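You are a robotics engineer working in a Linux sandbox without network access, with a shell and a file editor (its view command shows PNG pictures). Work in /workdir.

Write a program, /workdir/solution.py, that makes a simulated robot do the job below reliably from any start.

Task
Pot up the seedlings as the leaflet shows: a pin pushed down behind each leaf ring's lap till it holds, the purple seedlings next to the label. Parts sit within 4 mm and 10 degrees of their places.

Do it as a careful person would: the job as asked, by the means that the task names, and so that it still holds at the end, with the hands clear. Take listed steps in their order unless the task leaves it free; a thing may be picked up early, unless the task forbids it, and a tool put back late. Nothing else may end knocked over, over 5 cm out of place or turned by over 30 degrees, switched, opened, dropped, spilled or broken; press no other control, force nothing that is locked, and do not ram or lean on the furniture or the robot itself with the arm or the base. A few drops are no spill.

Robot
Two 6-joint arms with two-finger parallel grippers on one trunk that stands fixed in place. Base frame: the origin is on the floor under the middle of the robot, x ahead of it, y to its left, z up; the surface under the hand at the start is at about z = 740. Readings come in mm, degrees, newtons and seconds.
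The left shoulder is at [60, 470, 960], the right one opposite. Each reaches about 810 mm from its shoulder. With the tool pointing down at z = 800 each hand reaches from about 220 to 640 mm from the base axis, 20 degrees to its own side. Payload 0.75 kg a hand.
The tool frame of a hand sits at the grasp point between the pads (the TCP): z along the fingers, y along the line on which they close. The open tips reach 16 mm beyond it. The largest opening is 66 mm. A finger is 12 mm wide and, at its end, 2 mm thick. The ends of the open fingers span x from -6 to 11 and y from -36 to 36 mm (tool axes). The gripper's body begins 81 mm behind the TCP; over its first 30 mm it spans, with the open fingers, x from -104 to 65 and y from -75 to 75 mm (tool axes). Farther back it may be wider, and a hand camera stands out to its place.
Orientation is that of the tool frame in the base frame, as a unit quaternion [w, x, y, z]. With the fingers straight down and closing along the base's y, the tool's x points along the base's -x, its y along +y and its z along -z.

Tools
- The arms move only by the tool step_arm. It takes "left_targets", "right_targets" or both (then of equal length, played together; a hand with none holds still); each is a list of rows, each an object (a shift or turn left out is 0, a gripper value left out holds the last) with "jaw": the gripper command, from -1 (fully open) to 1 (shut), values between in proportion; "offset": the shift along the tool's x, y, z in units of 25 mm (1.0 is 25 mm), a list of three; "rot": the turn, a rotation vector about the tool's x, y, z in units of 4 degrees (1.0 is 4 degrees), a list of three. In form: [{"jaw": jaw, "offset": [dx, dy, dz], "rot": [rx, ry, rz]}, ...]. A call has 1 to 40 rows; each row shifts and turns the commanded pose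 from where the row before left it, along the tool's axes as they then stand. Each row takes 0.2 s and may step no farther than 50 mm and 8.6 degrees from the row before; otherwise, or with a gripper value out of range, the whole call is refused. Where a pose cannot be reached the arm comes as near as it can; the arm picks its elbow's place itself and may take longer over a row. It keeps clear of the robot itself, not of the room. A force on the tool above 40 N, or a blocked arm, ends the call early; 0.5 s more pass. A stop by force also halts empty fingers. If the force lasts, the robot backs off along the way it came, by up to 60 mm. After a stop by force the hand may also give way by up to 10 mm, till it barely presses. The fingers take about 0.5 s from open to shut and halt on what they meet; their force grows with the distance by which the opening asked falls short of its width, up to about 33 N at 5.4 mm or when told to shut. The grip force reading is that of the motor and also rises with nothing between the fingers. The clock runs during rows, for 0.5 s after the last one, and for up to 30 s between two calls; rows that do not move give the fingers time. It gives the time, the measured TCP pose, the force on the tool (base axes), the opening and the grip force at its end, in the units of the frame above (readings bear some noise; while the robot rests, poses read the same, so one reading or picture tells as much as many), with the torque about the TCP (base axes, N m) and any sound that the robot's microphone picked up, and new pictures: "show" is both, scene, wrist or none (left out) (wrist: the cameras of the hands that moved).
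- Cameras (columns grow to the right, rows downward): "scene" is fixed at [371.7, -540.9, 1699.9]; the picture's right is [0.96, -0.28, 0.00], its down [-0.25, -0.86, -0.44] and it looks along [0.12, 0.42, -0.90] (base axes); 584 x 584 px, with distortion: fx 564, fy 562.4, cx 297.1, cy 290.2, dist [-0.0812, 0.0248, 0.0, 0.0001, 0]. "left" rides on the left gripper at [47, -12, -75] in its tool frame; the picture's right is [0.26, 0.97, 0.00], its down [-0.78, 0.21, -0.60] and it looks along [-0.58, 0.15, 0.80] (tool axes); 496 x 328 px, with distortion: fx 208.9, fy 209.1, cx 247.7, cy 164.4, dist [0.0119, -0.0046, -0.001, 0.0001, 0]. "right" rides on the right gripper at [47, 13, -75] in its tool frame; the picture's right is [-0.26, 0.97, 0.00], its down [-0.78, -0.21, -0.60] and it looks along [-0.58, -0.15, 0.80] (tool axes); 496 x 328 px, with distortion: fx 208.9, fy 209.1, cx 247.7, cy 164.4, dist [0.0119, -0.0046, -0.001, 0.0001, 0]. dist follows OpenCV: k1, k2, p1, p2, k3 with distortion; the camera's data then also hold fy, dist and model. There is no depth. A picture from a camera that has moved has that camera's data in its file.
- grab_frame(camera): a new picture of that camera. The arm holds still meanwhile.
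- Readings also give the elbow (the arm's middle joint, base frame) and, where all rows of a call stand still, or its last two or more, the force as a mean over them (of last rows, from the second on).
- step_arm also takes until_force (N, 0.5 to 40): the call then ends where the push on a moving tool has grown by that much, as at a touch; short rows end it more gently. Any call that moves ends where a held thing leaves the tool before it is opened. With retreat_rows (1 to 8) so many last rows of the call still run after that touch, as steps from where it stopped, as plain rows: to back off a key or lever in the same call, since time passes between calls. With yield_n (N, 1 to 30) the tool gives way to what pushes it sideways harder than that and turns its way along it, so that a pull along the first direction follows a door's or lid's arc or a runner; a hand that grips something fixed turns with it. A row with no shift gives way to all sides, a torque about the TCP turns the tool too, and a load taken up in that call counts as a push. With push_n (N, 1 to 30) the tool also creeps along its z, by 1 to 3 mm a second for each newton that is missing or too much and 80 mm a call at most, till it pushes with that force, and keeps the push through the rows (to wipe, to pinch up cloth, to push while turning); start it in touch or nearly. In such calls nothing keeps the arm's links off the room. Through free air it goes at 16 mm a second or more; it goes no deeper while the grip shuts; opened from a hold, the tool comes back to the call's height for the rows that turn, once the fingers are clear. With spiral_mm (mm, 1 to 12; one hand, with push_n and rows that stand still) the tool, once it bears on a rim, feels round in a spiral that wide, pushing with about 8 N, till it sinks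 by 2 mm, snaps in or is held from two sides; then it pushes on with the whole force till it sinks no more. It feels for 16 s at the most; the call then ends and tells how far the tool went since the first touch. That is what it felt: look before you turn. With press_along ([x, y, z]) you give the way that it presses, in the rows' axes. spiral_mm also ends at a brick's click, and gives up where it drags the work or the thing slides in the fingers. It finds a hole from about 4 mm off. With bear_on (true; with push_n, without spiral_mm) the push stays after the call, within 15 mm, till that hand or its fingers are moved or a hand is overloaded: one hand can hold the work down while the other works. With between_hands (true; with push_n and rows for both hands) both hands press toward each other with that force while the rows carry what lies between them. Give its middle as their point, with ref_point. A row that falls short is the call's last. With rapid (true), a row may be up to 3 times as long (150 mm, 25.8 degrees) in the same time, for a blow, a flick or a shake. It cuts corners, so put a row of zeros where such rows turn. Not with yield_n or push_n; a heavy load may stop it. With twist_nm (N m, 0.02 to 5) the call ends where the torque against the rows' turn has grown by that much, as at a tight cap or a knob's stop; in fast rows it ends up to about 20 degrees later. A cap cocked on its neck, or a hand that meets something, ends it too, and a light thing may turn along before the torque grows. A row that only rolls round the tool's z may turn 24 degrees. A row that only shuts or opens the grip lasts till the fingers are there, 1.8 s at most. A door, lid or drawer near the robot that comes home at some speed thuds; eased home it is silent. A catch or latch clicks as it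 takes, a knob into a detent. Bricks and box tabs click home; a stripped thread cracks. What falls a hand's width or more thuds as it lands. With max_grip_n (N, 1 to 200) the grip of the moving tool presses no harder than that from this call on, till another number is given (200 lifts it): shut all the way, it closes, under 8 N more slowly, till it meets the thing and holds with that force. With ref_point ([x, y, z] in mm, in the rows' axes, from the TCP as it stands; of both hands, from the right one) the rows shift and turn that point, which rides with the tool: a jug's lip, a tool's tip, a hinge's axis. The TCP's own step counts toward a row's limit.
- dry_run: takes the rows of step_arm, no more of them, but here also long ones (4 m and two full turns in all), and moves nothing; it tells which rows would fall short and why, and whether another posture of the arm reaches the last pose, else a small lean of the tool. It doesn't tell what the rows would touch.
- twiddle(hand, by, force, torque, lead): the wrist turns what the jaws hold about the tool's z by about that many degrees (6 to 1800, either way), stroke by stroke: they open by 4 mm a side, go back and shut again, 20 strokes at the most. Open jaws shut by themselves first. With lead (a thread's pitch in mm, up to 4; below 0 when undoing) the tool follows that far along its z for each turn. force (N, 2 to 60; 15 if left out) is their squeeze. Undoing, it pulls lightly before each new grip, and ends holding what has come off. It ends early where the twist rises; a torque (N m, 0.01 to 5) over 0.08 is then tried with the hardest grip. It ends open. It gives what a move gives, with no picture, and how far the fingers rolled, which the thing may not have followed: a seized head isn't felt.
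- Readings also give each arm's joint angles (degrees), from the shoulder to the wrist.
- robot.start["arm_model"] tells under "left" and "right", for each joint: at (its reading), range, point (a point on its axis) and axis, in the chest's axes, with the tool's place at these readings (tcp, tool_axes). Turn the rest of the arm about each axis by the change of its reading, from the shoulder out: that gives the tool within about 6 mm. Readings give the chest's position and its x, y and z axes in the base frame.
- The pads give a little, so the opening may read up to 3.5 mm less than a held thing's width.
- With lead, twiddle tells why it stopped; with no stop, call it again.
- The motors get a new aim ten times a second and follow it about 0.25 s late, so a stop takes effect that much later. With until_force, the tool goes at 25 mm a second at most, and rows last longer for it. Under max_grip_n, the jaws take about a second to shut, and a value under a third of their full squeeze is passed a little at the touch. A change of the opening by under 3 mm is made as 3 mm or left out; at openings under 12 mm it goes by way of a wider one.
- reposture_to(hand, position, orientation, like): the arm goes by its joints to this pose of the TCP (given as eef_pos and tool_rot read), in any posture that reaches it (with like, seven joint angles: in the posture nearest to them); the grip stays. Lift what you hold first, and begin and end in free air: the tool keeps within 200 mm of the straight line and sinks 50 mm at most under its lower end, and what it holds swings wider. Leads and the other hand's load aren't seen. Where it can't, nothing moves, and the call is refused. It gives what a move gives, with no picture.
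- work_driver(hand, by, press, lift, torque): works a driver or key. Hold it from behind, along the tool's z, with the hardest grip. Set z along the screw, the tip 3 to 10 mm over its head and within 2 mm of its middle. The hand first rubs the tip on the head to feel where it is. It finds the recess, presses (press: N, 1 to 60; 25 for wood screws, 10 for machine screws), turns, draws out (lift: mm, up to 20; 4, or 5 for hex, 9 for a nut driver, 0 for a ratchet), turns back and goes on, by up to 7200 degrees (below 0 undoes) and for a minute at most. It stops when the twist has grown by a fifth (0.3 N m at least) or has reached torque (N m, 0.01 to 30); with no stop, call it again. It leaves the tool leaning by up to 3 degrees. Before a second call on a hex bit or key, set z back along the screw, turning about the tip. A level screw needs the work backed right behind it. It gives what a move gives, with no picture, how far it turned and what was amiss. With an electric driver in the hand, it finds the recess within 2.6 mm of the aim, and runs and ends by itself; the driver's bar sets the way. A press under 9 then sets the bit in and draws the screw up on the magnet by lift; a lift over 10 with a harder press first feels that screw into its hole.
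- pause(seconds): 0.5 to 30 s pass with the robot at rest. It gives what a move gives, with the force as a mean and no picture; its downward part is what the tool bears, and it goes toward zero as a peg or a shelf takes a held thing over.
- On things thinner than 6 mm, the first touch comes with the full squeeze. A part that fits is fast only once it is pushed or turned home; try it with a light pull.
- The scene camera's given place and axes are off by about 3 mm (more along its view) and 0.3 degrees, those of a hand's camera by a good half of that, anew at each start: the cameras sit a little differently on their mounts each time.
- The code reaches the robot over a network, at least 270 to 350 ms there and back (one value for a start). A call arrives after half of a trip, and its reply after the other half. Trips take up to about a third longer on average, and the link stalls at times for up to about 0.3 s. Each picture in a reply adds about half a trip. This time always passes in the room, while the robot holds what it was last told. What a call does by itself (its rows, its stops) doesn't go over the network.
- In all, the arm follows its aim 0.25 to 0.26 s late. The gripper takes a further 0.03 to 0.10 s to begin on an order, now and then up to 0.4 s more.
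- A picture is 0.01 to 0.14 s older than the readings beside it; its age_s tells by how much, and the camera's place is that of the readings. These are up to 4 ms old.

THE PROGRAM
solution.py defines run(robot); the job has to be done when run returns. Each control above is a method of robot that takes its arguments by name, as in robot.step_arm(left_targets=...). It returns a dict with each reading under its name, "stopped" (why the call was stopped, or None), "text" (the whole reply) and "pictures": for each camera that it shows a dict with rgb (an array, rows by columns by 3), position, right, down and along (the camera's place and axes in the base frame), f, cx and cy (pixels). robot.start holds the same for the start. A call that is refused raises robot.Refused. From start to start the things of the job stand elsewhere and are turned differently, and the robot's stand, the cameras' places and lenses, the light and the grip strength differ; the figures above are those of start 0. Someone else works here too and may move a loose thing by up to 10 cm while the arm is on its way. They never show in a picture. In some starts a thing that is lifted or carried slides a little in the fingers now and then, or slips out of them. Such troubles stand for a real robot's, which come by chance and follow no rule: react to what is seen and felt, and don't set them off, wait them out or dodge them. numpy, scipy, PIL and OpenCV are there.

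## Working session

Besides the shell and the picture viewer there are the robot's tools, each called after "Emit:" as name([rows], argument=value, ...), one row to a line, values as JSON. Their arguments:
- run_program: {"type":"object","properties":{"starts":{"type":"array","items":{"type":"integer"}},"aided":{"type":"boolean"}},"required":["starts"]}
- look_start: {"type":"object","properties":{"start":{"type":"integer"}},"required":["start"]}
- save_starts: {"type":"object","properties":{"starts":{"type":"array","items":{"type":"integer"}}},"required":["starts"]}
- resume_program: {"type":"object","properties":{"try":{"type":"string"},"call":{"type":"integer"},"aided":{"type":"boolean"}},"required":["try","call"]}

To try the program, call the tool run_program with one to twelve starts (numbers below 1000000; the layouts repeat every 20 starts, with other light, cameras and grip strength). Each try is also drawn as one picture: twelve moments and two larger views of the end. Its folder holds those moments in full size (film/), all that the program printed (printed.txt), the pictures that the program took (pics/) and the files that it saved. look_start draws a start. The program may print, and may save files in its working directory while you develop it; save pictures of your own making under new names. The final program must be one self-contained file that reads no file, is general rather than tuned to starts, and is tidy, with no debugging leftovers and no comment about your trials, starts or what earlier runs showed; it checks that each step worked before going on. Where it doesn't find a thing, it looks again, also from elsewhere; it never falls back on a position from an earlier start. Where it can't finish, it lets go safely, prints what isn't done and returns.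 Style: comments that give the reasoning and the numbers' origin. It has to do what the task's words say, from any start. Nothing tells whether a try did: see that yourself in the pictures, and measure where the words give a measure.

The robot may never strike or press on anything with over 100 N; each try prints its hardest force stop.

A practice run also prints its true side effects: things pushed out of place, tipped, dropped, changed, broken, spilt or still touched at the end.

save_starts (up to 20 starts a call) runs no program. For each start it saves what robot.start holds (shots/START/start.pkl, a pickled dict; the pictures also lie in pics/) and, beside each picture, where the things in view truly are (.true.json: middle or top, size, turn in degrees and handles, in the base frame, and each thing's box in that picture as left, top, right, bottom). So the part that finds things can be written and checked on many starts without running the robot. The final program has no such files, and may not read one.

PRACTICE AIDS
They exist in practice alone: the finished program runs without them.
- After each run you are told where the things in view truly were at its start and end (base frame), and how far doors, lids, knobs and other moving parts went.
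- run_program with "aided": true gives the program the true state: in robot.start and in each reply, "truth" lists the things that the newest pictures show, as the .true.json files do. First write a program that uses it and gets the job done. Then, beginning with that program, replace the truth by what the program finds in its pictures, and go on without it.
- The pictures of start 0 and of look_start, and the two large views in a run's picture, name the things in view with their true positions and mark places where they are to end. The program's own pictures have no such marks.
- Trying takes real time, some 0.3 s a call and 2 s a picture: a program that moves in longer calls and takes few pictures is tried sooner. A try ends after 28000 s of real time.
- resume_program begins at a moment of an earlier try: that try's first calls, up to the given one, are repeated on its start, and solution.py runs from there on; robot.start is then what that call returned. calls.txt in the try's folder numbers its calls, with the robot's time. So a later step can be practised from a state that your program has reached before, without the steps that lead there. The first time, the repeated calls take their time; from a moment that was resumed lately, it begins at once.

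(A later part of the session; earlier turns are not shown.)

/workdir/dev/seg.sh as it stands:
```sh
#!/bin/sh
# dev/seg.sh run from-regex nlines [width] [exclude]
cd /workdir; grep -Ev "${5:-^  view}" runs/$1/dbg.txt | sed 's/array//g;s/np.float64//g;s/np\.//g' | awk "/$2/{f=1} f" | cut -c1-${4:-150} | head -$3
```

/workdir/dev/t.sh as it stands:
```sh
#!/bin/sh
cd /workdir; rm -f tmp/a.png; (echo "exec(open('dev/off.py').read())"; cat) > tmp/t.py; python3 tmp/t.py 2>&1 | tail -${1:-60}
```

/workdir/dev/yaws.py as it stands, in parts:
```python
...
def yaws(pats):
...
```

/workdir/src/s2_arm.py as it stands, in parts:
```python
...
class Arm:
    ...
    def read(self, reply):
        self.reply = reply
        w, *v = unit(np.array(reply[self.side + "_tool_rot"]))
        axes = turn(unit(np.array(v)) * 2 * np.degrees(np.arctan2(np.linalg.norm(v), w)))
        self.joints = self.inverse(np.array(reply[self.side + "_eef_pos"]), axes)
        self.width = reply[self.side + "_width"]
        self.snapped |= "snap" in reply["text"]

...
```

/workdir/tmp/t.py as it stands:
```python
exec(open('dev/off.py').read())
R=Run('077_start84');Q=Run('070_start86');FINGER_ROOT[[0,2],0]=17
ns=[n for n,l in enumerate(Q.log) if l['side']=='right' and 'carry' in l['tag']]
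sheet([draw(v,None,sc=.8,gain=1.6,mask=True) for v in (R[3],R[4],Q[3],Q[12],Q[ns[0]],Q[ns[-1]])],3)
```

Emit:
run_program(starts=[84,85,87,90,94,95,96,97,98,99], aided=true)

```text
start 84: the program ran to its end; ended at 1481 s after 559 calls; force stops 0; side effects: none; picture: runs/079_start84/film.png
truly, at the start (base frame, mm): black potting tray middle [436.0, 53.0, 757.0], turned -99.0 degrees; rolled leaf ring middle [341.0, 435.0, 765.0], turned -81.0 degrees; green plug seedling middle [316.0, -167.0, 789.0], turned -86.0 degrees; rolled leaf ring middle [334.0, 360.0, 765.0], turned -136.0 degrees; green plug seedling middle [436.0, -239.0, 789.0], turned -86.0 degrees; rolled leaf ring middle [425.0, 426.0, 765.0], turned -36.0 degrees; green plug seedling middle [327.0, -326.0, 789.0], turned -86.0 degrees; rolled leaf ring middle [416.0, 350.0, 765.0], turned -91.0 degrees; purple plug seedling middle [431.0, -159.0, 789.0], turned -86.0 degrees; rolled leaf ring middle [507.0, 421.0, 765.0], turned -116.0 degrees; purple plug seedling middle [321.0, -247.0, 789.0], turned -86.0 degrees; rolled leaf ring middle [499.0, 341.0, 765.0], turned -61.0 degrees; purple plug seedling middle [441.0, -336.0, 789.0], turned 143.0 degrees; yellow row label middle [525.0, -213.0, 789.0], turned -86.0 degrees; palm rib pin middle [329.0, 281.0, 768.0], turned 175.0 degrees; palm rib pin middle [373.0, 277.0, 768.0], turned 175.0 degrees
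truly, at the end (base frame, mm): black potting tray middle [387.0, 69.0, 757.0], turned -178.0 degrees; rolled leaf ring middle [458.0, 48.0, 771.0], turned -179.0 degrees; green plug seedling middle [456.0, 116.0, 795.0], turned -177.0 degrees; rolled leaf ring middle [455.0, 118.0, 771.0], turned -177.0 degrees; green plug seedling middle [317.0, 111.0, 795.0], turned -178.0 degrees; rolled leaf ring middle [388.0, 47.0, 771.0], turned -177.0 degrees; green plug seedling middle [386.0, 113.0, 795.0], turned -177.0 degrees; rolled leaf ring middle [318.0, 43.0, 771.0], turned -176.0 degrees; purple plug seedling middle [388.0, 44.0, 795.0], turned -179.0 degrees; rolled leaf ring middle [385.0, 116.0, 771.0], turned -179.0 degrees; purple plug seedling middle [458.0, 46.0, 795.0], turned -178.0 degrees; rolled leaf ring middle [317.0, 115.0, 771.0], turned 179.0 degrees; purple plug seedling middle [318.0, 42.0, 795.0], turned -178.0 degrees; yellow row label middle [390.0, -5.0, 795.0], turned 2.0 degrees; palm rib pin middle [387.0, 64.0, 786.0], turned -138.0 degrees; palm rib pin middle [457.0, 67.0, 786.0], turned -154.0 degrees
All six seedlings are potted up, and the label is in.

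start 85: the program ran to its end; ended at 1531 s after 609 calls; force stops 0; side effects: none; picture: runs/079_start85/film.png
truly, at the start (base frame, mm): black potting tray middle [521.0, 111.0, 757.0], turned -88.0 degrees; rolled leaf ring middle [385.0, 466.0, 765.0], turned -75.0 degrees; green plug seedling middle [413.0, -126.0, 789.0], turned -97.0 degrees; rolled leaf ring middle [385.0, 391.0, 765.0], turned -130.0 degrees; green plug seedling middle [518.0, -218.0, 789.0], turned -97.0 degrees; rolled leaf ring middle [469.0, 464.0, 765.0], turned -30.0 degrees; green plug seedling middle [395.0, -304.0, 789.0], turned 26.0 degrees; rolled leaf ring middle [468.0, 388.0, 765.0], turned -85.0 degrees; purple plug seedling middle [527.0, -139.0, 789.0], turned -97.0 degrees; rolled leaf ring middle [551.0, 467.0, 765.0], turned -110.0 degrees; purple plug seedling middle [404.0, -205.0, 789.0], turned -97.0 degrees; rolled leaf ring middle [551.0, 386.0, 765.0], turned -55.0 degrees; purple plug seedling middle [509.0, -298.0, 789.0], turned -97.0 degrees; yellow row label middle [611.0, -209.0, 789.0], turned -97.0 degrees; parts board middle [488.0, -215.0, 754.0], turned -97.0 degrees
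truly, at the end (base frame, mm): black potting tray middle [439.0, 115.0, 757.0], turned -177.0 degrees; rolled leaf ring middle [437.0, 162.0, 771.0], turned -175.0 degrees; green plug seedling middle [438.0, 159.0, 795.0], turned -175.0 degrees; rolled leaf ring middle [507.0, 166.0, 771.0], turned -171.0 degrees; green plug seedling middle [367.0, 156.0, 795.0], turned -176.0 degrees; rolled leaf ring middle [440.0, 93.0, 771.0], turned -175.0 degrees; green plug seedling middle [507.0, 163.0, 795.0], turned -176.0 degrees; rolled leaf ring middle [369.0, 89.0, 771.0], turned -173.0 degrees; purple plug seedling middle [511.0, 94.0, 795.0], turned -178.0 degrees; rolled leaf ring middle [367.0, 158.0, 771.0], turned -179.0 degrees; purple plug seedling middle [371.0, 86.0, 795.0], turned -176.0 degrees; rolled leaf ring middle [511.0, 97.0, 771.0], turned -176.0 degrees; purple plug seedling middle [440.0, 90.0, 795.0], turned -176.0 degrees; yellow row label middle [443.0, 40.0, 795.0], turned 4.0 degrees; palm rib pin middle [438.0, 111.0, 786.0], turned -158.0 degrees; palm rib pin middle [504.0, 184.0, 786.0], turned -153.0 degrees
pin 1: the pin has missed the gap behind the lap
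All six seedlings are potted up, and the label is in.

start 87: the program ran to its end; ended at 1506 s after 578 calls; force stops 0; side effects: none; picture: runs/079_start87/film.png
truly, at the start (base frame, mm): black potting tray middle [519.0, 131.0, 757.0], turned -92.0 degrees; rolled leaf ring middle [364.0, 513.0, 765.0], turned -73.0 degrees; green plug seedling middle [395.0, -65.0, 789.0], turned -90.0 degrees; rolled leaf ring middle [368.0, 438.0, 765.0], turned -128.0 degrees; green plug seedling middle [510.0, -145.0, 789.0], turned -90.0 degrees; rolled leaf ring middle [449.0, 515.0, 765.0], turned -28.0 degrees; green plug seedling middle [395.0, -225.0, 789.0], turned -90.0 degrees; rolled leaf ring middle [450.0, 439.0, 765.0], turned -83.0 degrees; purple plug seedling middle [524.0, -83.0, 789.0], turned -62.0 degrees; rolled leaf ring middle [530.0, 521.0, 765.0], turned -108.0 degrees; purple plug seedling middle [395.0, -145.0, 789.0], turned -90.0 degrees; purple plug seedling middle [510.0, -225.0, 789.0], turned -90.0 degrees; yellow row label middle [601.0, -125.0, 789.0], turned -90.0 degrees; parts board middle [480.0, -145.0, 754.0], turned -90.0 degrees; parts board middle [487.0, 449.0, 786.0], turned -88.0 degrees
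truly, at the end (base frame, mm): black potting tray middle [433.0, 146.0, 757.0], turned -179.0 degrees; rolled leaf ring middle [502.0, 195.0, 771.0], turned 180.0 degrees; green plug seedling middle [432.0, 190.0, 795.0], turned -178.0 degrees; rolled leaf ring middle [432.0, 193.0, 771.0], turned -179.0 degrees; green plug seedling middle [363.0, 188.0, 795.0], turned -178.0 degrees; rolled leaf ring middle [433.0, 124.0, 771.0], turned 179.0 degrees; green plug seedling middle [502.0, 192.0, 795.0], turned -178.0 degrees; rolled leaf ring middle [364.0, 121.0, 771.0], turned 177.0 degrees; purple plug seedling middle [504.0, 122.0, 795.0], turned -178.0 degrees; rolled leaf ring middle [362.0, 191.0, 771.0], turned -172.0 degrees; purple plug seedling middle [364.0, 120.0, 795.0], turned -178.0 degrees; rolled leaf ring middle [503.0, 124.0, 771.0], turned -178.0 degrees; purple plug seedling middle [434.0, 121.0, 795.0], turned -179.0 degrees; yellow row label middle [435.0, 71.0, 795.0], turned 1.0 degrees; palm rib pin middle [433.0, 142.0, 786.0], turned -152.0 degrees; palm rib pin middle [502.0, 213.0, 787.0], turned -162.0 degrees
All six seedlings are potted up, and the label is in.

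start 90: the program ran to its end; ended at 1712 s after 652 calls; force stops 0; side effects: none; picture: runs/079_start90/film.png
truly, at the start (base frame, mm): black potting tray middle [408.0, 19.0, 757.0], turned -91.0 degrees; rolled leaf ring middle [282.0, 391.0, 765.0], turned -81.0 degrees; green plug seedling middle [281.0, -239.0, 789.0], turned -83.0 degrees; rolled leaf ring middle [274.0, 316.0, 765.0], turned -136.0 degrees; green plug seedling middle [405.0, -305.0, 789.0], turned -83.0 degrees; rolled leaf ring middle [365.0, 380.0, 765.0], turned -36.0 degrees; green plug seedling middle [287.0, -411.0, 789.0], turned -171.0 degrees; rolled leaf ring middle [356.0, 305.0, 765.0], turned -91.0 degrees; purple plug seedling middle [395.0, -225.0, 789.0], turned -83.0 degrees; rolled leaf ring middle [447.0, 374.0, 765.0], turned -116.0 degrees; purple plug seedling middle [291.0, -319.0, 789.0], turned -83.0 degrees; rolled leaf ring middle [439.0, 294.0, 765.0], turned -61.0 degrees; purple plug seedling middle [415.0, -384.0, 789.0], turned -83.0 degrees; yellow row label middle [493.0, -273.0, 789.0], turned -83.0 degrees; palm rib pin middle [268.0, 237.0, 768.0], turned 174.0 degrees; palm rib pin middle [311.0, 232.0, 768.0], turned 174.0 degrees
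truly, at the end (base frame, mm): black potting tray middle [338.0, 29.0, 757.0], turned -179.0 degrees; rolled leaf ring middle [407.0, 78.0, 771.0], turned -178.0 degrees; green plug seedling middle [281.0, -239.0, 789.0], turned -83.0 degrees; rolled leaf ring middle [336.0, 76.0, 771.0], turned -177.0 degrees; green plug seedling middle [405.0, -305.0, 789.0], turned -83.0 degrees; rolled leaf ring middle [338.0, 8.0, 771.0], turned -176.0 degrees; green plug seedling middle [287.0, -411.0, 789.0], turned -171.0 degrees; rolled leaf ring middle [268.0, 6.0, 771.0], turned -177.0 degrees; purple plug seedling middle [395.0, -225.0, 789.0], turned -83.0 degrees; rolled leaf ring middle [267.0, 75.0, 771.0], turned -178.0 degrees; purple plug seedling middle [291.0, -319.0, 789.0], turned -83.0 degrees; rolled leaf ring middle [409.0, 9.0, 771.0], turned -172.0 degrees; purple plug seedling middle [415.0, -384.0, 789.0], turned -83.0 degrees; yellow row label middle [493.0, -273.0, 789.0], turned -83.0 degrees; palm rib pin middle [314.0, 99.0, 755.0], turned -56.0 degrees; parts board middle [375.0, -308.0, 754.0], turned -83.0 degrees
ring 2: the ring is no longer in the hand
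ring 6: the fingers have missed the ring
ring 6: the ring is no longer where it was
pin 5: the pin does not snap in
pin 5: the pin is no longer in the hand
pin 6: no pin is found
pin 6: no pin is found
pin 6: no pin is found
pin 6: no pin is found
pin 6: no pin is found
pin 6: no pin is found
Giving up: no pin is found
Not done: pin 6, seedling 1, seedling 2, seedling 3, seedling 4, seedling 5, seedling 6, label 1, last look 1

start 94: the program ran to its end; ended at 1457 s after 538 calls; force stops 0; side effects: none; picture: runs/079_start94/film.png
truly, at the start (base frame, mm): black potting tray middle [512.0, 27.0, 757.0], turned -100.0 degrees; rolled leaf ring middle [399.0, 456.0, 765.0], turned -88.0 degrees; green plug seedling middle [378.0, -175.0, 789.0], turned 160.0 degrees; rolled leaf ring middle [382.0, 382.0, 765.0], turned -143.0 degrees; green plug seedling middle [510.0, -245.0, 789.0], turned -90.0 degrees; rolled leaf ring middle [481.0, 435.0, 765.0], turned -43.0 degrees; green plug seedling middle [395.0, -325.0, 789.0], turned -90.0 degrees; rolled leaf ring middle [462.0, 361.0, 765.0], turned -98.0 degrees; purple plug seedling middle [510.0, -177.0, 789.0], turned -150.0 degrees; rolled leaf ring middle [561.0, 420.0, 765.0], turned -123.0 degrees; purple plug seedling middle [394.0, -263.0, 789.0], turned 152.0 degrees; rolled leaf ring middle [543.0, 341.0, 765.0], turned -68.0 degrees; purple plug seedling middle [510.0, -325.0, 789.0], turned -90.0 degrees; yellow row label middle [601.0, -225.0, 789.0], turned -90.0 degrees; palm rib pin middle [367.0, 304.0, 768.0], turned 167.0 degrees; parts board middle [480.0, -245.0, 754.0], turned -90.0 degrees
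truly, at the end (base frame, mm): black potting tray middle [432.0, 108.0, 757.0], turned -179.0 degrees; rolled leaf ring middle [432.0, 156.0, 771.0], turned 180.0 degrees; green plug seedling middle [433.0, 153.0, 795.0], turned -178.0 degrees; rolled leaf ring middle [502.0, 155.0, 771.0], turned -179.0 degrees; green plug seedling middle [363.0, 153.0, 795.0], turned -178.0 degrees; rolled leaf ring middle [432.0, 85.0, 771.0], turned -177.0 degrees; green plug seedling middle [502.0, 153.0, 795.0], turned -179.0 degrees; rolled leaf ring middle [362.0, 85.0, 771.0], turned 177.0 degrees; purple plug seedling middle [503.0, 84.0, 795.0], turned -179.0 degrees; rolled leaf ring middle [503.0, 86.0, 771.0], turned -174.0 degrees; purple plug seedling middle [362.0, 83.0, 795.0], turned -177.0 degrees; rolled leaf ring middle [362.0, 155.0, 771.0], turned -175.0 degrees; purple plug seedling middle [433.0, 84.0, 795.0], turned -179.0 degrees; yellow row label middle [432.0, 33.0, 795.0], turned -1.0 degrees; palm rib pin middle [431.0, 103.0, 786.0], turned -160.0 degrees; palm rib pin middle [501.0, 104.0, 787.0], turned -157.0 degrees
ring 3: the ring is no longer where it was
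All six seedlings are potted up, and the label is in.

start 95: the program ran to its end; ended at 1451 s after 577 calls; force stops 0; side effects: none; picture: runs/079_start95/film.png
truly, at the start (base frame, mm): black potting tray middle [456.0, 43.0, 757.0], turned -99.0 degrees; rolled leaf ring middle [320.0, 426.0, 765.0], turned -75.0 degrees; green plug seedling middle [334.0, -195.0, 789.0], turned -84.0 degrees; rolled leaf ring middle [321.0, 351.0, 765.0], turned -130.0 degrees; green plug seedling middle [456.0, -263.0, 789.0], turned -84.0 degrees; rolled leaf ring middle [405.0, 425.0, 765.0], turned -30.0 degrees; green plug seedling middle [350.0, -354.0, 789.0], turned -84.0 degrees; rolled leaf ring middle [403.0, 349.0, 765.0], turned -85.0 degrees; purple plug seedling middle [448.0, -183.0, 789.0], turned -84.0 degrees; rolled leaf ring middle [486.0, 427.0, 765.0], turned -110.0 degrees; purple plug seedling middle [342.0, -275.0, 789.0], turned -84.0 degrees; rolled leaf ring middle [486.0, 347.0, 765.0], turned -55.0 degrees; purple plug seedling middle [464.0, -343.0, 789.0], turned -84.0 degrees; yellow row label middle [544.0, -234.0, 789.0], turned -84.0 degrees; parts board middle [426.0, -266.0, 754.0], turned -84.0 degrees; parts board middle [440.0, 357.0, 786.0], turned -90.0 degrees
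truly, at the end (base frame, mm): black potting tray middle [385.0, 72.0, 757.0], turned -177.0 degrees; rolled leaf ring middle [453.0, 123.0, 771.0], turned -176.0 degrees; green plug seedling middle [383.0, 118.0, 795.0], turned -176.0 degrees; rolled leaf ring middle [382.0, 120.0, 771.0], turned -178.0 degrees; green plug seedling middle [312.0, 115.0, 795.0], turned -177.0 degrees; rolled leaf ring middle [386.0, 50.0, 771.0], turned -175.0 degrees; green plug seedling middle [453.0, 122.0, 795.0], turned -177.0 degrees; rolled leaf ring middle [316.0, 47.0, 771.0], turned -177.0 degrees; purple plug seedling middle [387.0, 48.0, 795.0], turned -177.0 degrees; rolled leaf ring middle [312.0, 117.0, 771.0], turned -171.0 degrees; purple plug seedling middle [456.0, 50.0, 795.0], turned -177.0 degrees; rolled leaf ring middle [456.0, 53.0, 771.0], turned -174.0 degrees; purple plug seedling middle [317.0, 45.0, 795.0], turned -175.0 degrees; yellow row label middle [388.0, -1.0, 795.0], turned 3.0 degrees; palm rib pin middle [384.0, 68.0, 787.0], turned -142.0 degrees; palm rib pin middle [454.0, 71.0, 786.0], turned -136.0 degrees
pin 2: the pin has missed the gap behind the lap
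All six seedlings are potted up, and the label is in.

start 96: the program ran to its end; ended at 1424 s after 531 calls; force stops 0; side effects: none; picture: runs/079_start96/film.png
truly, at the start (base frame, mm): black potting tray middle [536.0, 40.0, 757.0], turned -103.0 degrees; rolled leaf ring middle [422.0, 410.0, 765.0], turned -77.0 degrees; green plug seedling middle [423.0, -177.0, 789.0], turned -137.0 degrees; rolled leaf ring middle [420.0, 334.0, 765.0], turned -132.0 degrees; green plug seedling middle [554.0, -241.0, 789.0], turned -86.0 degrees; rolled leaf ring middle [506.0, 405.0, 765.0], turned -32.0 degrees; green plug seedling middle [444.0, -328.0, 789.0], turned -86.0 degrees; rolled leaf ring middle [502.0, 329.0, 765.0], turned -87.0 degrees; purple plug seedling middle [548.0, -161.0, 789.0], turned -86.0 degrees; rolled leaf ring middle [588.0, 405.0, 765.0], turned -112.0 degrees; purple plug seedling middle [439.0, -248.0, 789.0], turned -86.0 degrees; rolled leaf ring middle [586.0, 325.0, 765.0], turned -57.0 degrees; purple plug seedling middle [559.0, -320.0, 789.0], turned -86.0 degrees; yellow row label middle [643.0, -215.0, 789.0], turned -86.0 degrees; parts board middle [523.0, -243.0, 754.0], turned -86.0 degrees; parts board middle [540.0, 336.0, 786.0], turned -92.0 degrees
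truly, at the end (base frame, mm): black potting tray middle [477.0, 106.0, 757.0], turned -179.0 degrees; rolled leaf ring middle [545.0, 154.0, 771.0], turned 178.0 degrees; green plug seedling middle [546.0, 152.0, 795.0], turned -179.0 degrees; rolled leaf ring middle [475.0, 154.0, 771.0], turned -179.0 degrees; green plug seedling middle [408.0, 150.0, 795.0], turned -178.0 degrees; rolled leaf ring middle [477.0, 83.0, 771.0], turned -179.0 degrees; green plug seedling middle [475.0, 150.0, 795.0], turned -179.0 degrees; rolled leaf ring middle [406.0, 83.0, 771.0], turned -177.0 degrees; purple plug seedling middle [477.0, 80.0, 795.0], turned -179.0 degrees; rolled leaf ring middle [407.0, 153.0, 771.0], turned -177.0 degrees; purple plug seedling middle [547.0, 81.0, 795.0], turned -179.0 degrees; rolled leaf ring middle [547.0, 85.0, 771.0], turned 177.0 degrees; purple plug seedling middle [407.0, 81.0, 795.0], turned -178.0 degrees; yellow row label middle [477.0, 31.0, 795.0], turned 1.0 degrees; palm rib pin middle [477.0, 101.0, 786.0], turned -145.0 degrees; palm rib pin middle [546.0, 172.0, 786.0], turned -154.0 degrees
All six seedlings are potted up, and the label is in.

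start 97: the program ran to its end; ended at 1465 s after 564 calls; force stops 0; side effects: none; picture: runs/079_start97/film.png
truly, at the start (base frame, mm): black potting tray middle [440.0, 36.0, 757.0], turned -89.0 degrees; rolled leaf ring middle [309.0, 425.0, 765.0], turned -72.0 degrees; green plug seedling middle [346.0, -155.0, 789.0], turned -97.0 degrees; rolled leaf ring middle [314.0, 350.0, 765.0], turned -127.0 degrees; green plug seedling middle [450.0, -249.0, 789.0], turned -97.0 degrees; rolled leaf ring middle [393.0, 429.0, 765.0], turned -27.0 degrees; green plug seedling middle [326.0, -314.0, 789.0], turned -97.0 degrees; rolled leaf ring middle [396.0, 353.0, 765.0], turned -82.0 degrees; purple plug seedling middle [460.0, -170.0, 789.0], turned -97.0 degrees; rolled leaf ring middle [474.0, 437.0, 765.0], turned -107.0 degrees; purple plug seedling middle [336.0, -235.0, 789.0], turned -97.0 degrees; rolled leaf ring middle [479.0, 357.0, 765.0], turned -52.0 degrees; purple plug seedling middle [440.0, -328.0, 789.0], turned -97.0 degrees; yellow row label middle [543.0, -240.0, 789.0], turned -97.0 degrees; palm rib pin middle [321.0, 271.0, 768.0], turned -177.0 degrees; palm rib pin middle [365.0, 274.0, 768.0], turned -177.0 degrees
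truly, at the end (base frame, mm): black potting tray middle [387.0, 70.0, 757.0], turned -178.0 degrees; rolled leaf ring middle [455.0, 120.0, 771.0], turned -178.0 degrees; green plug seedling middle [455.0, 118.0, 795.0], turned -178.0 degrees; rolled leaf ring middle [385.0, 117.0, 771.0], turned -180.0 degrees; green plug seedling middle [317.0, 113.0, 795.0], turned -178.0 degrees; rolled leaf ring middle [387.0, 47.0, 771.0], turned -175.0 degrees; green plug seedling middle [387.0, 114.0, 795.0], turned -177.0 degrees; rolled leaf ring middle [318.0, 45.0, 771.0], turned -177.0 degrees; purple plug seedling middle [388.0, 45.0, 795.0], turned -177.0 degrees; rolled leaf ring middle [316.0, 115.0, 771.0], turned -176.0 degrees; purple plug seedling middle [459.0, 47.0, 795.0], turned -178.0 degrees; rolled leaf ring middle [459.0, 50.0, 771.0], turned 172.0 degrees; purple plug seedling middle [318.0, 42.0, 795.0], turned -178.0 degrees; yellow row label middle [389.0, -5.0, 795.0], turned 2.0 degrees; palm rib pin middle [385.0, 65.0, 786.0], turned -137.0 degrees; palm rib pin middle [462.0, 67.0, 786.0], turned -151.0 degrees
ring 2: the ring is no longer in the hand
pin 1: the pin has missed the gap behind the lap
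All six seedlings are potted up, and the label is in.

start 98: the program ran to its end; ended at 1501 s after 558 calls; force stops 0; side effects: none; picture: runs/079_start98/film.png
truly, at the start (base frame, mm): black potting tray middle [425.0, 86.0, 757.0], turned -109.0 degrees; rolled leaf ring middle [318.0, 469.0, 765.0], turned -67.0 degrees; green plug seedling middle [334.0, -134.0, 789.0], turned -86.0 degrees; rolled leaf ring middle [329.0, 394.0, 765.0], turned -122.0 degrees; green plug seedling middle [454.0, -206.0, 789.0], turned -86.0 degrees; rolled leaf ring middle [401.0, 479.0, 765.0], turned -22.0 degrees; green plug seedling middle [344.0, -294.0, 789.0], turned -86.0 degrees; rolled leaf ring middle [410.0, 403.0, 765.0], turned -77.0 degrees; purple plug seedling middle [448.0, -126.0, 789.0], turned -86.0 degrees; rolled leaf ring middle [494.0, 494.0, 765.0], turned -117.0 degrees; purple plug seedling middle [339.0, -214.0, 789.0], turned -86.0 degrees; rolled leaf ring middle [493.0, 413.0, 765.0], turned -47.0 degrees; purple plug seedling middle [459.0, -286.0, 789.0], turned -86.0 degrees; yellow row label middle [543.0, -180.0, 789.0], turned -86.0 degrees; parts board middle [424.0, -208.0, 754.0], turned -86.0 degrees; seed cloth middle [626.0, -401.0, 764.0], its own corners [[527.0, -381.0, 754.0], [601.0, -409.0, 741.0], [719.0, -418.0, 741.0], [619.0, -360.0, 778.0]], 14% lying open
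truly, at the end (base frame, mm): black potting tray middle [388.0, 72.0, 757.0], turned -177.0 degrees; rolled leaf ring middle [455.0, 123.0, 771.0], turned -177.0 degrees; green plug seedling middle [455.0, 120.0, 795.0], turned -177.0 degrees; rolled leaf ring middle [386.0, 120.0, 771.0], turned -178.0 degrees; green plug seedling middle [317.0, 115.0, 795.0], turned -178.0 degrees; rolled leaf ring middle [390.0, 50.0, 771.0], turned -175.0 degrees; green plug seedling middle [386.0, 117.0, 795.0], turned -177.0 degrees; rolled leaf ring middle [319.0, 46.0, 771.0], turned -177.0 degrees; purple plug seedling middle [390.0, 47.0, 795.0], turned -178.0 degrees; rolled leaf ring middle [316.0, 116.0, 771.0], turned -179.0 degrees; purple plug seedling middle [459.0, 50.0, 795.0], turned -176.0 degrees; rolled leaf ring middle [459.0, 52.0, 771.0], turned -178.0 degrees; purple plug seedling middle [319.0, 44.0, 795.0], turned -177.0 degrees; yellow row label middle [392.0, -3.0, 795.0], turned 3.0 degrees; palm rib pin middle [389.0, 67.0, 786.0], turned -136.0 degrees; palm rib pin middle [458.0, 71.0, 786.0], turned -141.0 degrees
All six seedlings are potted up, and the label is in.

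start 99: the program ran to its end; ended at 1528 s after 551 calls; force stops 0; side effects: none; picture: runs/079_start99/film.png
truly, at the start (base frame, mm): black potting tray middle [455.0, 57.0, 757.0], turned -96.0 degrees; rolled leaf ring middle [310.0, 404.0, 765.0], turned -75.0 degrees; green plug seedling middle [332.0, -169.0, 789.0], turned 108.0 degrees; rolled leaf ring middle [307.0, 335.0, 765.0], turned 91.0 degrees; green plug seedling middle [459.0, -248.0, 789.0], turned -90.0 degrees; rolled leaf ring middle [394.0, 403.0, 765.0], turned -30.0 degrees; green plug seedling middle [345.0, -329.0, 789.0], turned -90.0 degrees; rolled leaf ring middle [393.0, 327.0, 765.0], turned -85.0 degrees; purple plug seedling middle [459.0, -168.0, 789.0], turned -90.0 degrees; rolled leaf ring middle [476.0, 406.0, 765.0], turned -110.0 degrees; purple plug seedling middle [344.0, -249.0, 789.0], turned -90.0 degrees; rolled leaf ring middle [476.0, 325.0, 765.0], turned -55.0 degrees; purple plug seedling middle [460.0, -328.0, 789.0], turned -90.0 degrees; yellow row label middle [550.0, -228.0, 789.0], turned -90.0 degrees; palm rib pin middle [313.0, 249.0, 768.0], turned -180.0 degrees; palm rib pin middle [357.0, 249.0, 768.0], turned -180.0 degrees
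truly, at the end (base frame, mm): black potting tray middle [389.0, 67.0, 757.0], turned -178.0 degrees; rolled leaf ring middle [387.0, 115.0, 771.0], turned -178.0 degrees; green plug seedling middle [388.0, 112.0, 795.0], turned -177.0 degrees; rolled leaf ring middle [458.0, 116.0, 771.0], turned -173.0 degrees; green plug seedling middle [318.0, 110.0, 795.0], turned -178.0 degrees; rolled leaf ring middle [390.0, 45.0, 771.0], turned -177.0 degrees; green plug seedling middle [458.0, 115.0, 795.0], turned -180.0 degrees; purple plug seedling middle [460.0, 42.0, 795.0], turned -177.0 degrees; rolled leaf ring middle [318.0, 112.0, 771.0], turned -176.0 degrees; purple plug seedling middle [321.0, 40.0, 795.0], turned -179.0 degrees; rolled leaf ring middle [460.0, 46.0, 771.0], turned -178.0 degrees; purple plug seedling middle [390.0, 42.0, 795.0], turned -178.0 degrees; yellow row label middle [392.0, -7.0, 795.0], turned 2.0 degrees; palm rib pin middle [389.0, 63.0, 786.0], turned -136.0 degrees; palm rib pin middle [460.0, 64.0, 787.0], turned -142.0 degrees; palm rib pin middle [456.0, 135.0, 786.0], turned -138.0 degrees
ring 1: the ring is no longer where it was
All six seedlings are potted up, and the label is in.
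```

```bash
cd /workdir && cp -r src tmp/src_ctx13a; dev/seg.sh 079_start90 '## pin 4' 75 200 ' trim'; echo ------; grep -n "left the tool" -r runs/079_start90/*.txt runs/079_start97/*.txt | cut -c1-300 | head
```

```text
## pin 4 t=766
  view 95 _follow/take/take_pin t=772
take ('pin', 'at', (([441.2, 223.4, 788. ]), 142.4, 0.0), 'true', ([443.0, 218.0, 776.0], -180.0, 14), 'lean 0', 'w', 1.3)
  view 96 _follow/carry/seat_pin t=787
carry (([3.3, 3. , 7.9]), ([-2. , -9. , -0.1]), 'sh 0.62', 'w', 1.3)
  view 97 _follow/seat_pin/work t=790
see_ring ((([337.4,  78.9, 788.5]), -177.1, 0.7), True_, 'tip in ring', ([ -0.5, -18.6,   8.3]))
  bear z 795.7 load 1.2 [ 0.3 -0.2  9.7] lag 0.5 F 1.4 w 1.3
  bear z 794.4 load 1.2 [0.2 0.3 8.4] lag -0.1 F 2.5 w 1.3
  bear z 792.5 load 1.2 [-0.8  1.1  6.5] lag 0.2 F 1.5 w 1.3
  bear z 791.2 load 1.2 [ 1.1 -1.6  5.2] lag 0.2 F 2.4 w 1.3
  bear z 789.8 load 1.2 [ 0.2 -0.5  3.8] lag 0.6 F 2.8 w 1.3
  bear z 788.8 load 1.2 [ 0.5 -0.8  2.8] lag 0.4 F 2.7 w 1.3
  bear z 787.6 load 1.2 [ 0.3 -0.3  1.5] lag 0.4 F 3.2 w 1.3
  bear z 785.7 load 1.2 [ 0.2 -0.1 -0.3] lag 0.2 F 1.4 w 1.3
  bear z 784.3 load 1.2 [ 0.3 -0.3 -1.7] lag 0.4 F 3.0 w 1.3
ease [ 0.6 -0.7 -4.4]
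  view 98 seat_pin/work t=813
see_ring ((([337.4,  78.9, 788.4]), -177.1, 0.6), False, 'tip in ring', ([ -0.6, -20.3,  -4.4]))
  bear z 781.0 load 1.5 [-0.6  1.6 18. ] lag -0.7 F 2.4 w 1.3
  bear z 780.0 load 1.5 [-0.3  1.5 17. ] lag 0.8 F 3.4 w 1.3
  bear z 779.9 load 2.4 [-0.3  1.3 16.9] lag 2.5 F 8.1 w 1.3
  bear z 779.7 load 4.5 [-0.3  1.2 16.7] lag 4.3 F 11.3 w 1.3
  bear z 779.5 load 6.7 [-0.4  1.2 16.5] lag 6.1 F 15.0 w 1.3
  bear z 775.3 load 8.9 [-2.4  3.3 12.3] lag 5.6 F 15.9 w 1.3
  bear z 773.0 load 8.2 [-1.6  2.9 10. ] lag 7.0 F 16.6 w 1.3
  bear z 768.5 load 9.9 [-1.   2.5  5.5] lag 7.3 F 18.0 w 1.3
  bear z 761.7 load 10.2 [-3.   4.8 -1.3] lag 6.0 F 16.1 w 1.3
  bear z 762.3 load 0.0 [-0.4  0.9  0.3] lag 0.2 F 8.6 w 1.1
press (False, ([-0.4,  0.9,  0.3]))
  bear z 764.5 load 1.5 [-0.2  0.5  1.5] lag 0.2 F 1.5 w 0.0
  bear z 762.4 load 1.8 [-0.4  1.  -0.6] lag 0.5 F 2.3 w 0.0
  bear z 758.5 load 2.1 [-1.2  1.6 -4.5] lag -0.3 F 2.5 w 0.0
press (False, ([-0.9,  1.3, -3.5]))
  bear z 762.0 load 1.5 [ 0.4 -0.2 -0.9] lag 0.4 F 2.0 w 0.0
  bear z 759.1 load 2.0 [-0.6  0.6 -3.9] lag -0.4 F 3.0 w 0.0
press (False, ([-0.3,  0.3, -2.9]))
  bear z 759.9 load 1.5 [-1.6  1.3 -3.1] lag -0.5 F 0.5 w 0.0
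press (False, ([-1.3,  1. , -2.1]))
  bear z 762.2 load 1.5 [-0.8 -0.3 -0.7] lag 0.8 F 2.0 w 0.0
  bear z 759.1 load 2.4 [ 0.3  0.2 -3.9] lag 0.7 F 1.8 w 0.0
press (False, ([ 0.6, -0.1, -2.9]))
FAILED pin 4 the pin does not snap in
## pin 4 t=864
  view 99 _follow/carry/seat_pin t=867
  view 100 _follow/carry/seat_pin t=869
  view 101 _follow/carry/seat_pin t=871
carry TROUBLE the pin is no longer in the hand
FAILED pin 4 the pin is no longer in the hand
## pin 4 t=871
  view 102 _follow/take/take_pin t=876
take TROUBLE the pin is no longer where it was
  view 103 _follow/look_at/see_board t=880
  view 104 _follow/look_at/see_board t=882
  view 105 _follow/look_at/see_board t=885
see_board [385.51 315.99  -5.66]
  view 106 _follow/take/take_pin t=890
take ('pin', 'at', (([485.1, 220.6, 788. ]), 144.7, 0.0), 'true', ([489.0, 211.0, 768.0], 176.0, 5), 'lean 0', 'w', 1.1)
  view 107 _follow/carry/seat_pin t=906
carry (([4.4, 0.1, 6.5]), ([-0.8, -3.6, -0. ]), 'sh 0.94', 'w', 1.1)
  view 108 _follow/seat_pin/work t=908
see_ring ((([336.9,  78.3, 787.9]), -177.4, 0.7), False, 'tip in ring', ([  1.3, -22.5,   9. ]))
  bear z 795.4 load 1.2 [-0.5 -0.1 10.2] lag 0.5 F 1.9 w 1.1
  bear z 793.8 load 1.2 [-0.4  0.5  8.6] lag 0.2 F 2.5 w 1.3
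  bear z 792.7 load 1.2 [-0.1  0.   7.5] lag 0.6 F 3.5 w 1.3
  bear z 791.3 load 1.2 [ 0.1 -0.1  6.1] lag 0.4 F 2.7 w 1.3
  bear z 790.0 load 1.2 [ 0.2 -0.3  4.8] lag 0.4 F 2.9 w 1.3
  bear z 788.9 load 1.2 [ 0.3 -0.5  3.7] lag 0.5 F 2.6 w 1.3
  bear z 787.9 load 1.2 [ 0.4 -0.5  2.7] lag 0.7 F 2.6 w 1.3
  bear z 787.1 load 1.2 [ 0.4 -0.8  1.9] lag 0.6 F 2.3 w 1.3
  bear z 785.3 load 1.9 [ 0.5 -0.   0.2] lag 0.4 F 2.2 w 1.3
  bear z 783.8 load 1.9 [ 0.3 -0.2 -1.3] lag 1.1 F 3.2 w 1.3
ease [ 0.6 -0.6 -4. ]
  view 109 seat_pin/work t=926
see_ring ((([336.8,  78.6, 788.1]), -177.4, 0.8), False, 'tip in ring', ([ -0.8, -20.1,  -4.3]))
------
runs/079_start90/dbg.txt:56: STOP left stopped in row 17 (left hand): the held thing left the tool; the commanded pose is now the [415.44 240.55 861.54] 0.0 22.7
runs/079_start97/dbg.txt:58: STOP left stopped in row 12 (left hand): the held thing left the tool; the commanded pose is now the [439.12 349.71 857.31] 0.0 26.1
```

```bash
cd /workdir && grep -n "^check\|^## \|FAILED" runs/079_start97/dbg.txt | cut -c1-200 | sed -n 1,70p
```

```text
1:## tray 0 t=4
29:## ring 0 t=145
52:check ('ring', 0, (array([ 70.4,  25.6, 788. ]), 0.5, 1.5), 'true', ([317.0, 46.0, 771.0], -179.0, 0), 'tray', [([387.0, 70.0, 757.0], -178.0)])
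53:## ring 1 t=187
63:FAILED ring 1 the ring is no longer in the hand
64:## ring 1 t=216
93:check ('ring', 1, (array([  1.1,  25.5, 788. ]), -0.4, 1.3), 'true', ([387.0, 48.0, 771.0], -180.0, 0), 'tray', [([387.0, 70.0, 757.0], -178.0)])
94:## ring 2 t=274
112:check ('ring', 2, (array([-69.2,  24.7, 786.4]), -1.0, 1.2), 'true', ([458.0, 51.0, 771.0], -179.0, 0), 'tray', [([387.0, 70.0, 757.0], -178.0)])
113:## ring 3 t=318
135:check ('ring', 3, (array([ 71.4, -44.6, 788.1]), -0.3, 1.6), 'true', ([316.0, 115.0, 771.0], -179.0, 0), 'tray', [([387.0, 70.0, 757.0], -178.0)])
136:## ring 4 t=365
160:check ('ring', 4, (array([  1. , -44.5, 788.7]), -0.6, 0.2), 'true', ([386.0, 118.0, 771.0], -179.0, 0), 'tray', [([387.0, 70.0, 757.0], -178.0)])
161:## ring 5 t=417
181:check ('ring', 5, (array([-69.9, -44. , 788.6]), -0.8, 1.1), 'true', ([456.0, 119.0, 771.0], -179.0, 0), 'tray', [([387.0, 70.0, 757.0], -178.0)])
183:## pin 0 t=462
212:FAILED pin 0 the pin has missed the gap behind the lap
213:## pin 0 t=506
242:check ('ring', 0, (array([ 70.1,  25.8, 787.7]), 3.8, 0.4), 'true', ([319.0, 45.0, 771.0], -175.0, 0), 'tray', [([387.0, 70.0, 757.0], -178.0)])
243:## pin 1 t=543
276:check ('ring', 1, (array([  1.7,  25.5, 787.4]), 3.4, 0.4), 'true', ([387.0, 47.0, 771.0], -175.0, 0), 'tray', [([387.0, 70.0, 757.0], -178.0)])
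277:## pin 2 t=590
301:check ('ring', 2, (array([-69.3,  25.2, 788.4]), -5.2, 0.7), 'true', ([459.0, 50.0, 771.0], 176.0, 0), 'tray', [([387.0, 70.0, 757.0], -178.0)])
302:## pin 3 t=636
339:check ('ring', 3, (array([ 70.1, -44.5, 787.7]), 2.5, 0.5), 'true', ([316.0, 115.0, 771.0], -177.0, 0), 'tray', [([387.0, 70.0, 757.0], -178.0)])
340:## pin 4 t=699
375:check ('ring', 4, (array([  2. , -44.7, 787.6]), -1.6, 0.5), 'true', ([385.0, 118.0, 771.0], 180.0, 0), 'tray', [([387.0, 70.0, 757.0], -178.0)])
376:## pin 5 t=756
409:check ('ring', 5, (array([-68.9, -44.3, 788.7]), 0.9, 0.8), 'true', ([455.0, 120.0, 771.0], -178.0, 0), 'tray', [([387.0, 70.0, 757.0], -178.0)])
411:## seedling 0 t=812
434:check ('seedling', 0, (array([ 71.,  26., 795.]), -0.2, 0.4), 'true', ([318.0, 42.0, 795.0], -178.0, 0), 'tray', [([387.0, 70.0, 757.0], -178.0)])
435:## seedling 1 t=903
457:check ('seedling', 1, (array([  1.2,  25. , 795.1]), -0.1, 0.3), 'true', ([388.0, 45.0, 795.0], -177.0, 0), 'tray', [([387.0, 70.0, 757.0], -178.0)])
458:## seedling 2 t=984
484:check ('seedling', 2, (array([-70.2,  25.5, 795.4]), -0.1, 0.4), 'true', ([459.0, 47.0, 795.0], -178.0, 0), 'tray', [([387.0, 70.0, 757.0], -178.0)])
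485:## seedling 3 t=1089
507:check ('seedling', 3, (array([ 70.1, -45.3, 794.2]), 0.1, 0.5), 'true', ([317.0, 113.0, 795.0], -178.0, 0), 'tray', [([387.0, 70.0, 757.0], -178.0)])
508:## seedling 4 t=1176
530:check ('seedling', 4, (array([ -0.2, -43.4, 795.5]), 1.2, 0.2), 'true', ([387.0, 114.0, 795.0], -177.0, 0), 'tray', [([387.0, 70.0, 757.0], -178.0)])
531:## seedling 5 t=1271
553:check ('seedling', 5, (array([-68.9, -44.8, 795.5]), 0.1, 0.3), 'true', ([455.0, 118.0, 795.0], -178.0, 0), 'tray', [([387.0, 70.0, 757.0], -178.0)])
555:## label 0 t=1359
581:check ('label', 0, (array([  0. ,  74.5, 838.1]), 179.8, 0.3), 'true', ([389.0, -5.0, 795.0], 2.0, 0), 'tray', [([387.0, 70.0, 757.0], -178.0)])
587:check ('seedling', 0, (array([ 70.2,  26. , 794.2]), -0.1, 0.6), 'true', ([318.0, 42.0, 795.0], -178.0, 0), 'tray', [([387.0, 70.0, 757.0], -178.0)])
590:check ('seedling', 1, (array([  0.1,  25.8, 795.1]), 0.3, 0.1), 'true', ([388.0, 45.0, 795.0], -177.0, 0), 'tray', [([387.0, 70.0, 757.0], -178.0)])
593:check ('seedling', 2, (array([-71.6,  26.1, 795.3]), -0.2, 0.2), 'true', ([459.0, 47.0, 795.0], -178.0, 0), 'tray', [([387.0, 70.0, 757.0], -178.0)])
596:check ('seedling', 3, (array([ 68.7, -44.9, 794.7]), -0.4, 0.2), 'true', ([317.0, 113.0, 795.0], -178.0, 0), 'tray', [([387.0, 70.0, 757.0], -178.0)])
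599:check ('seedling', 4, (array([ -0.4, -44.3, 795.5]), 0.8, 0.2), 'true', ([387.0, 114.0, 795.0], -177.0, 0), 'tray', [([387.0, 70.0, 757.0], -178.0)])
602:check ('seedling', 5, (array([-69.9, -44.6, 795. ]), 0.1, 0.1), 'true', ([455.0, 118.0, 795.0], -178.0, 0), 'tray', [([387.0, 70.0, 757.0], -178.0)])
```

```bash
cd /workdir && sed -n 458,486p runs/079_start97/dbg.txt | cut -c1-200; cat dev/yaws.py; dev/t.sh 60 <<'E'
exec(open('dev/yaws.py').read()); yaws(['079'])
E
```

```text
## seedling 2 t=984
  view 108 _follow/look_at/find t=994
  view 109 _follow/look_at/find t=997
  view 110 _follow/look_at/find t=1000
  view 111 _follow/look_at/find t=1004
find ('seedling', 'purple', (array([ 335.6, -236.6,  786.8]), -99.0, 0.0), 4)
relay_place (array([270. , -47.7, 780. ]), -178.7, 0.0)
  view 112 _follow/take/relay t=1008
 trim [ 1.08 -0.11 -1.73] -> [ 1.08 -0.11 -1.73] 0.0s
take ('seedling', 'at', (array([ 335.3, -236.7,  787.1]), -97.5, 0.0), 'true', ([335.0, -236.0, 789.0], -97.0, 2), 'lean 0', 'w', 26.5)
  view 113 _follow/carry/relay t=1024
carry (array([ 3.2, -0.5,  7.9]), array([ 0.2, -2.1,  0.4]), 'sh 0.73', 'w', 26.5)
 trim [0.45 1.63 1.24] -> [0.45 1.63 1.24] 0.0s
  view 114 _follow/let_go/relay/seat_seedling t=1034
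  view 115 _follow/take/seat_seedling t=1049
 trim [-1.34  0.28  1.02] -> [ 0.03 -0.53  0.77] 1.6s
take ('seedling', 'at', (array([272.5, -46.2, 779.9]), -179.6, 0.0), 'true', ([271.0, -47.0, 781.0], -178.0, 2), 'lean 3', 'w', 26.9)
  view 116 _follow/carry/hover t=1064
carry (array([3.3, 0.1, 5.1]), array([-1.1, -0.1,  1.1]), 'sh 0.76', 'w', 26.9)
track_tray (1.5, array([ 389. ,   70.7, -178.8]))
  view 117 _follow/carry/hover t=1067
carry (array([3.2, 0.1, 5.2]), array([ 0.2,  0.6, -0.4]), 'sh 0.63', 'w', 26.9)
track_tray (0.4, array([ 389.3,   70.7, -178.7]))
 trim [-0.85  0.1   1.39] -> [-0.26  0.23 -1.03] 5.1s
 trim [-0.35 -0.88  3.  ] -> [-0.69  0.96 -1.36] 6.5s
  view 118 _follow/let_go/seat_seedling t=1089
check ('seedling', 2, (array([-70.2,  25.5, 795.4]), -0.1, 0.4), 'true', ([459.0, 47.0, 795.0], -178.0, 0), 'tray', [([387.0, 70.0, 757.0], -178.0)])
## seedling 3 t=1089
find ('seedling', 'green', (array([ 452.7, -250.9,  784.6]), -98.7, 0.0), 3)
import pickle,glob
def yaws(pats):
  A=[]
  for d in sorted(sum((glob.glob('runs/'+p+'_*') for p in pats),[])):
    L=pickle.load(open(d+'/log.pkl','rb'))['log']
    last={};pin={};seq={}
    for n,e in enumerate(L):
        T=e['reply'].get('truth',[])
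        tr_=[t for t in T if 'tray' in t['name']]
        if not tr_: continue
        tray=np.r_[tr_[0]['centre'][:2],tr_[0]['yaw']]
        for t in T:
            if 'ring' in t['name'] and abs(t['centre'][2]-771)<1.5:
                ds=[apart(t['centre'],s) for s in placed(SOCKETS,tray)]
                k=int(np.argmin(ds))
                if ds[k]<8:
                    y=int(wrap(t['yaw']-tray[2]))
                    if 'seat_pin' in e['tag'] or 'take_pin' in e['tag']: pin[k]=y
                    pin.setdefault(k,y);last[k]=y
    if 'CHECKPOINT seedling' in open(d+'/dbg.txt').read():
        print(d[5:],' '.join('%d>%d'%(pin[k],last[k]) for k in range(6)));A+=[(pin[k],last[k]) for k in range(6)]
  A=np.array(A);print(A.mean(0),A.std(0),(A[:,1]-A[:,0]).std(),len(A))
079_start84 1>2 -1>1 -2>-1 -2>-3 -2>-1 1>1
079_start85 4>4 2>2 1>1 -2>-2 4>2 6>6
079_start87 -4>-4 -3>-2 1>1 7>7 -1>0 0>-1
079_start94 2>-4 2>2 -2>5 5>4 -2>-1 0>0
079_start95 2>0 1>2 -2>3 2>6 0>-1 2>1
079_start96 4>2 3>0 -1>-4 4>2 0>0 -3>-3
079_start97 3>1 3>3 -6>-10 1>2 -2>-2 0>0
079_start98 -1>0 -2>2 0>-1 0>-2 -1>-1 -2>0
079_start99 -1>-7 1>1 1>0 2>2 -1>0 -6>5
[0.3  0.37] [2.67 3.04] 2.658681459976757 54
```

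```bash
cd /workdir && cat src/s6_pin.py; sed -n '/^def draw/,/^def /p;/^def sheet/,/^def /p;/^class Run/,/^def /p' dev/off.py | head -70
```

```text
class Pin(Part):
    """Its frame lies at its blunt end, z up along it."""

    NAME, HEIGHT, RADIUS, PERIOD = "pin", 40.0, 1.5, 1
    IN_HAND = np.array([4.0, 0.0, 7.0])  # the pads hold its last 9 mm; 18 stay above the ring
    FACINGS = (165, 150, 135)  # the lap beside it, so the camera sees best where the pocket is narrow
    OPENING, GRIP, CARRY = 24.0, (0.0, 200), 865.0  # to be pushed home, it needs the hardest grip
    LOOK, HOVERS = 35.0, (54.0, 30.0)
    DEPTH = 22.0  # of its point under the ring's rim when it snaps in

    def hulls(self):
        return [self.point(np.r_[circle((0, 0, 0), 2, 6), circle((0, 0, -self.HEIGHT), 2, 6)])]

    def streak(self, view, images, tops, along):
        """For the pin with its blunt end at each of some places: how far it stands out from both sides, that far along it."""
        points = (tops - np.multiply.outer(along, self.axes[:, 2])[:, None])
        side = 3.2 * unit(np.cross(self.axes[:, 2], points - view.eye))
        profiles = np.array([view.read(image, [points, points + side, points - side]) for image in images])
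        return (profiles[:, 0] - profiles[:, 1:].max(1)).max(0)

    def fit(self, view):
        """The pin in its holder, or None: a streak that is brighter or yellower than wood, and ends at the right height."""
        images = [cv2.GaussianBlur(view.rgb @ np.float32(mix), (0, 0), 0.5) / view.around
                  for mix in ([0.2, 0.2, 0.2], [0.65, 0.35, -0.8])]
        tops = view.plan(view.light, self.place, self.place[2], 9, 0.5)[2].reshape(-1, 3)
        shaft, beyond = (self.streak(view, images, tops, along) for along in (np.linspace(1, 15, 6), [-3, -6]))
        score = (shaft.mean(0) - beyond.clip(0).mean(0)) * view.sees(tops)
        return self.put(tops[score.argmax()], self.axes) if score.max() > 5 else None  # bare wood gives 3, a pin 9 or more

    def locate(self, view, gripped=False):
        return self.fit_held(view) if gripped else self.fit(view)

    def fit_held(self, view):
        """The pin in the hand, from where its streak ends and the outline there. None if it isn't seen.

        One picture can't tell how far it sticks out, so that is taken as it was.
        """
        held = self.within(view.tool)
        image = 0.7 * view.warmth - 0.6 * view.greenness + 0.4 * view.light  # pale orange against tray, mat and leaf

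        def body(values):
            top = held.place + [0, values[2] - held.place[1], 0]
            up = unit(top - [*values[:2], held.foot[2]])
            front = unit(np.cross(held.axes[:, 1], up))
            return held.put(top, np.c_[front, np.cross(up, front), up]).carried(view.tool)

        def outline(values):
            pin, curves = body(values), []
            side = unit(np.cross(pin.axes[:, 2], pin.place - view.eye))
            for sign, kind in (-1, "rise"), (1, "fall"):
                shaft, neck, point = (pin.foot + up * pin.axes[:, 2] + sign * radius * side
                                      for up, radius in ((20, self.RADIUS), (7, self.RADIUS), (0, 0.2)))
                curves += [Curve(line(a, b, 8), image, kind, 8, view.whole) for a, b in ((shaft, neck), (neck, point))]
            return curves

        # Light and shade change along the pin, so any clear streak counts the same.
        feet = np.array([[x, y, held.foot[2]] for x in np.arange(-6, 22, 0.5) for y in np.arange(-3, 3.1, 0.5)])
        tops = view.tool.point(feet - held.foot + held.place)
        shaft, beyond = (np.tanh(self.streak(view, [image], tops, self.HEIGHT + along).clip(0) / 30).mean(0)
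                         for along in (np.linspace(-13, -3, 5), np.linspace(1, 9, 5)))
        x, y, _ = feet[(shaft - beyond).argmax()]
        fit = Fit(view, outline, [x, y, y], [1, 1, 1], (2, 1.5, 1.5))
        pin = body(fit.values)
        pin.match = fit
        return pin if fit.share > 0.5 and (shaft - beyond).max() > 0.4 else None


def draw(view,fit=None,pts=(),sc=2,crop=None,gain=1,text=None,mask=False):
    im=np.clip(view.rgb[...,::-1]*gain,0,255).astype(np.uint8)
    if mask: im[view.free<.5,0]=160
    im=cv2.resize(im,None,fx=sc,fy=sc,interpolation=cv2.INTER_CUBIC)
    def dot(u,col):
        if np.abs(u).max()<3000: cv2.circle(im,(int(round(((u[0]+.5)*sc-.5)*16)),int(round(((u[1]+.5)*sc-.5)*16))),17,col,-1,cv2.LINE_AA,4)
    for f in (fit if isinstance(fit,list) else [fit] if fit else []):
        for u,h,s in zip(view.project(np.concatenate([c.points for c in f.curves])),f.hit,f.seen):
            if s: dot(u,(255,255,0) if h else (0,0,255))
    for P in pts:
        for u in view.project(np.atleast_2d(P)): dot(u,(255,0,255))
    if crop: im=im[int(crop[1]*sc):int(crop[3]*sc),int(crop[0]*sc):int(crop[2]*sc)].copy()
    if text is not None: cv2.putText(im,str(text),(3,14),0,.5,(0,255,255))
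    return im
def sheet(ims,cols,fn='/workdir/tmp/a.png'):
def sheet(ims,cols,fn='/workdir/tmp/a.png'):
    h=max(i.shape[0] for i in ims);w=max(i.shape[1] for i in ims)
    ims=[cv2.copyMakeBorder(i,0,h-i.shape[0],0,w-i.shape[1],0) for i in ims]
    while len(ims)%cols: ims.append(np.zeros_like(ims[0]))
    cv2.imwrite(fn,np.vstack([np.hstack(ims[i:i+cols]) for i in range(0,len(ims),cols)]))
np.set_printoptions(precision=2,suppress=True,linewidth=170)
def view_of(arm,reply): arm.read(reply);return View(arm)
class Run:
    """views of a run with the calibration they had then"""
    def __init__(s,name):
        d=pickle.load(open(glob.glob(f'/workdir/runs/{name}*/log.pkl')[0],'rb'));s.log=d['log'];s.start=d['start'];s.robot=FakeRobot(d['start'])
    def __getitem__(s,n):
        l=s.log[n];arm=Arm(s.robot,l['side']);arm.error=l['error'];arm.mount=l['mount'];v=view_of(arm,l['reply']);v.log=l;v.n=n;return v
    def tagged(s,tag): return [s[n] for n,l in enumerate(s.log) if tag in l['tag']]
def tr(v,key): return [t for t in v.log['reply'].get('truth',[]) if key in t['name']]
```

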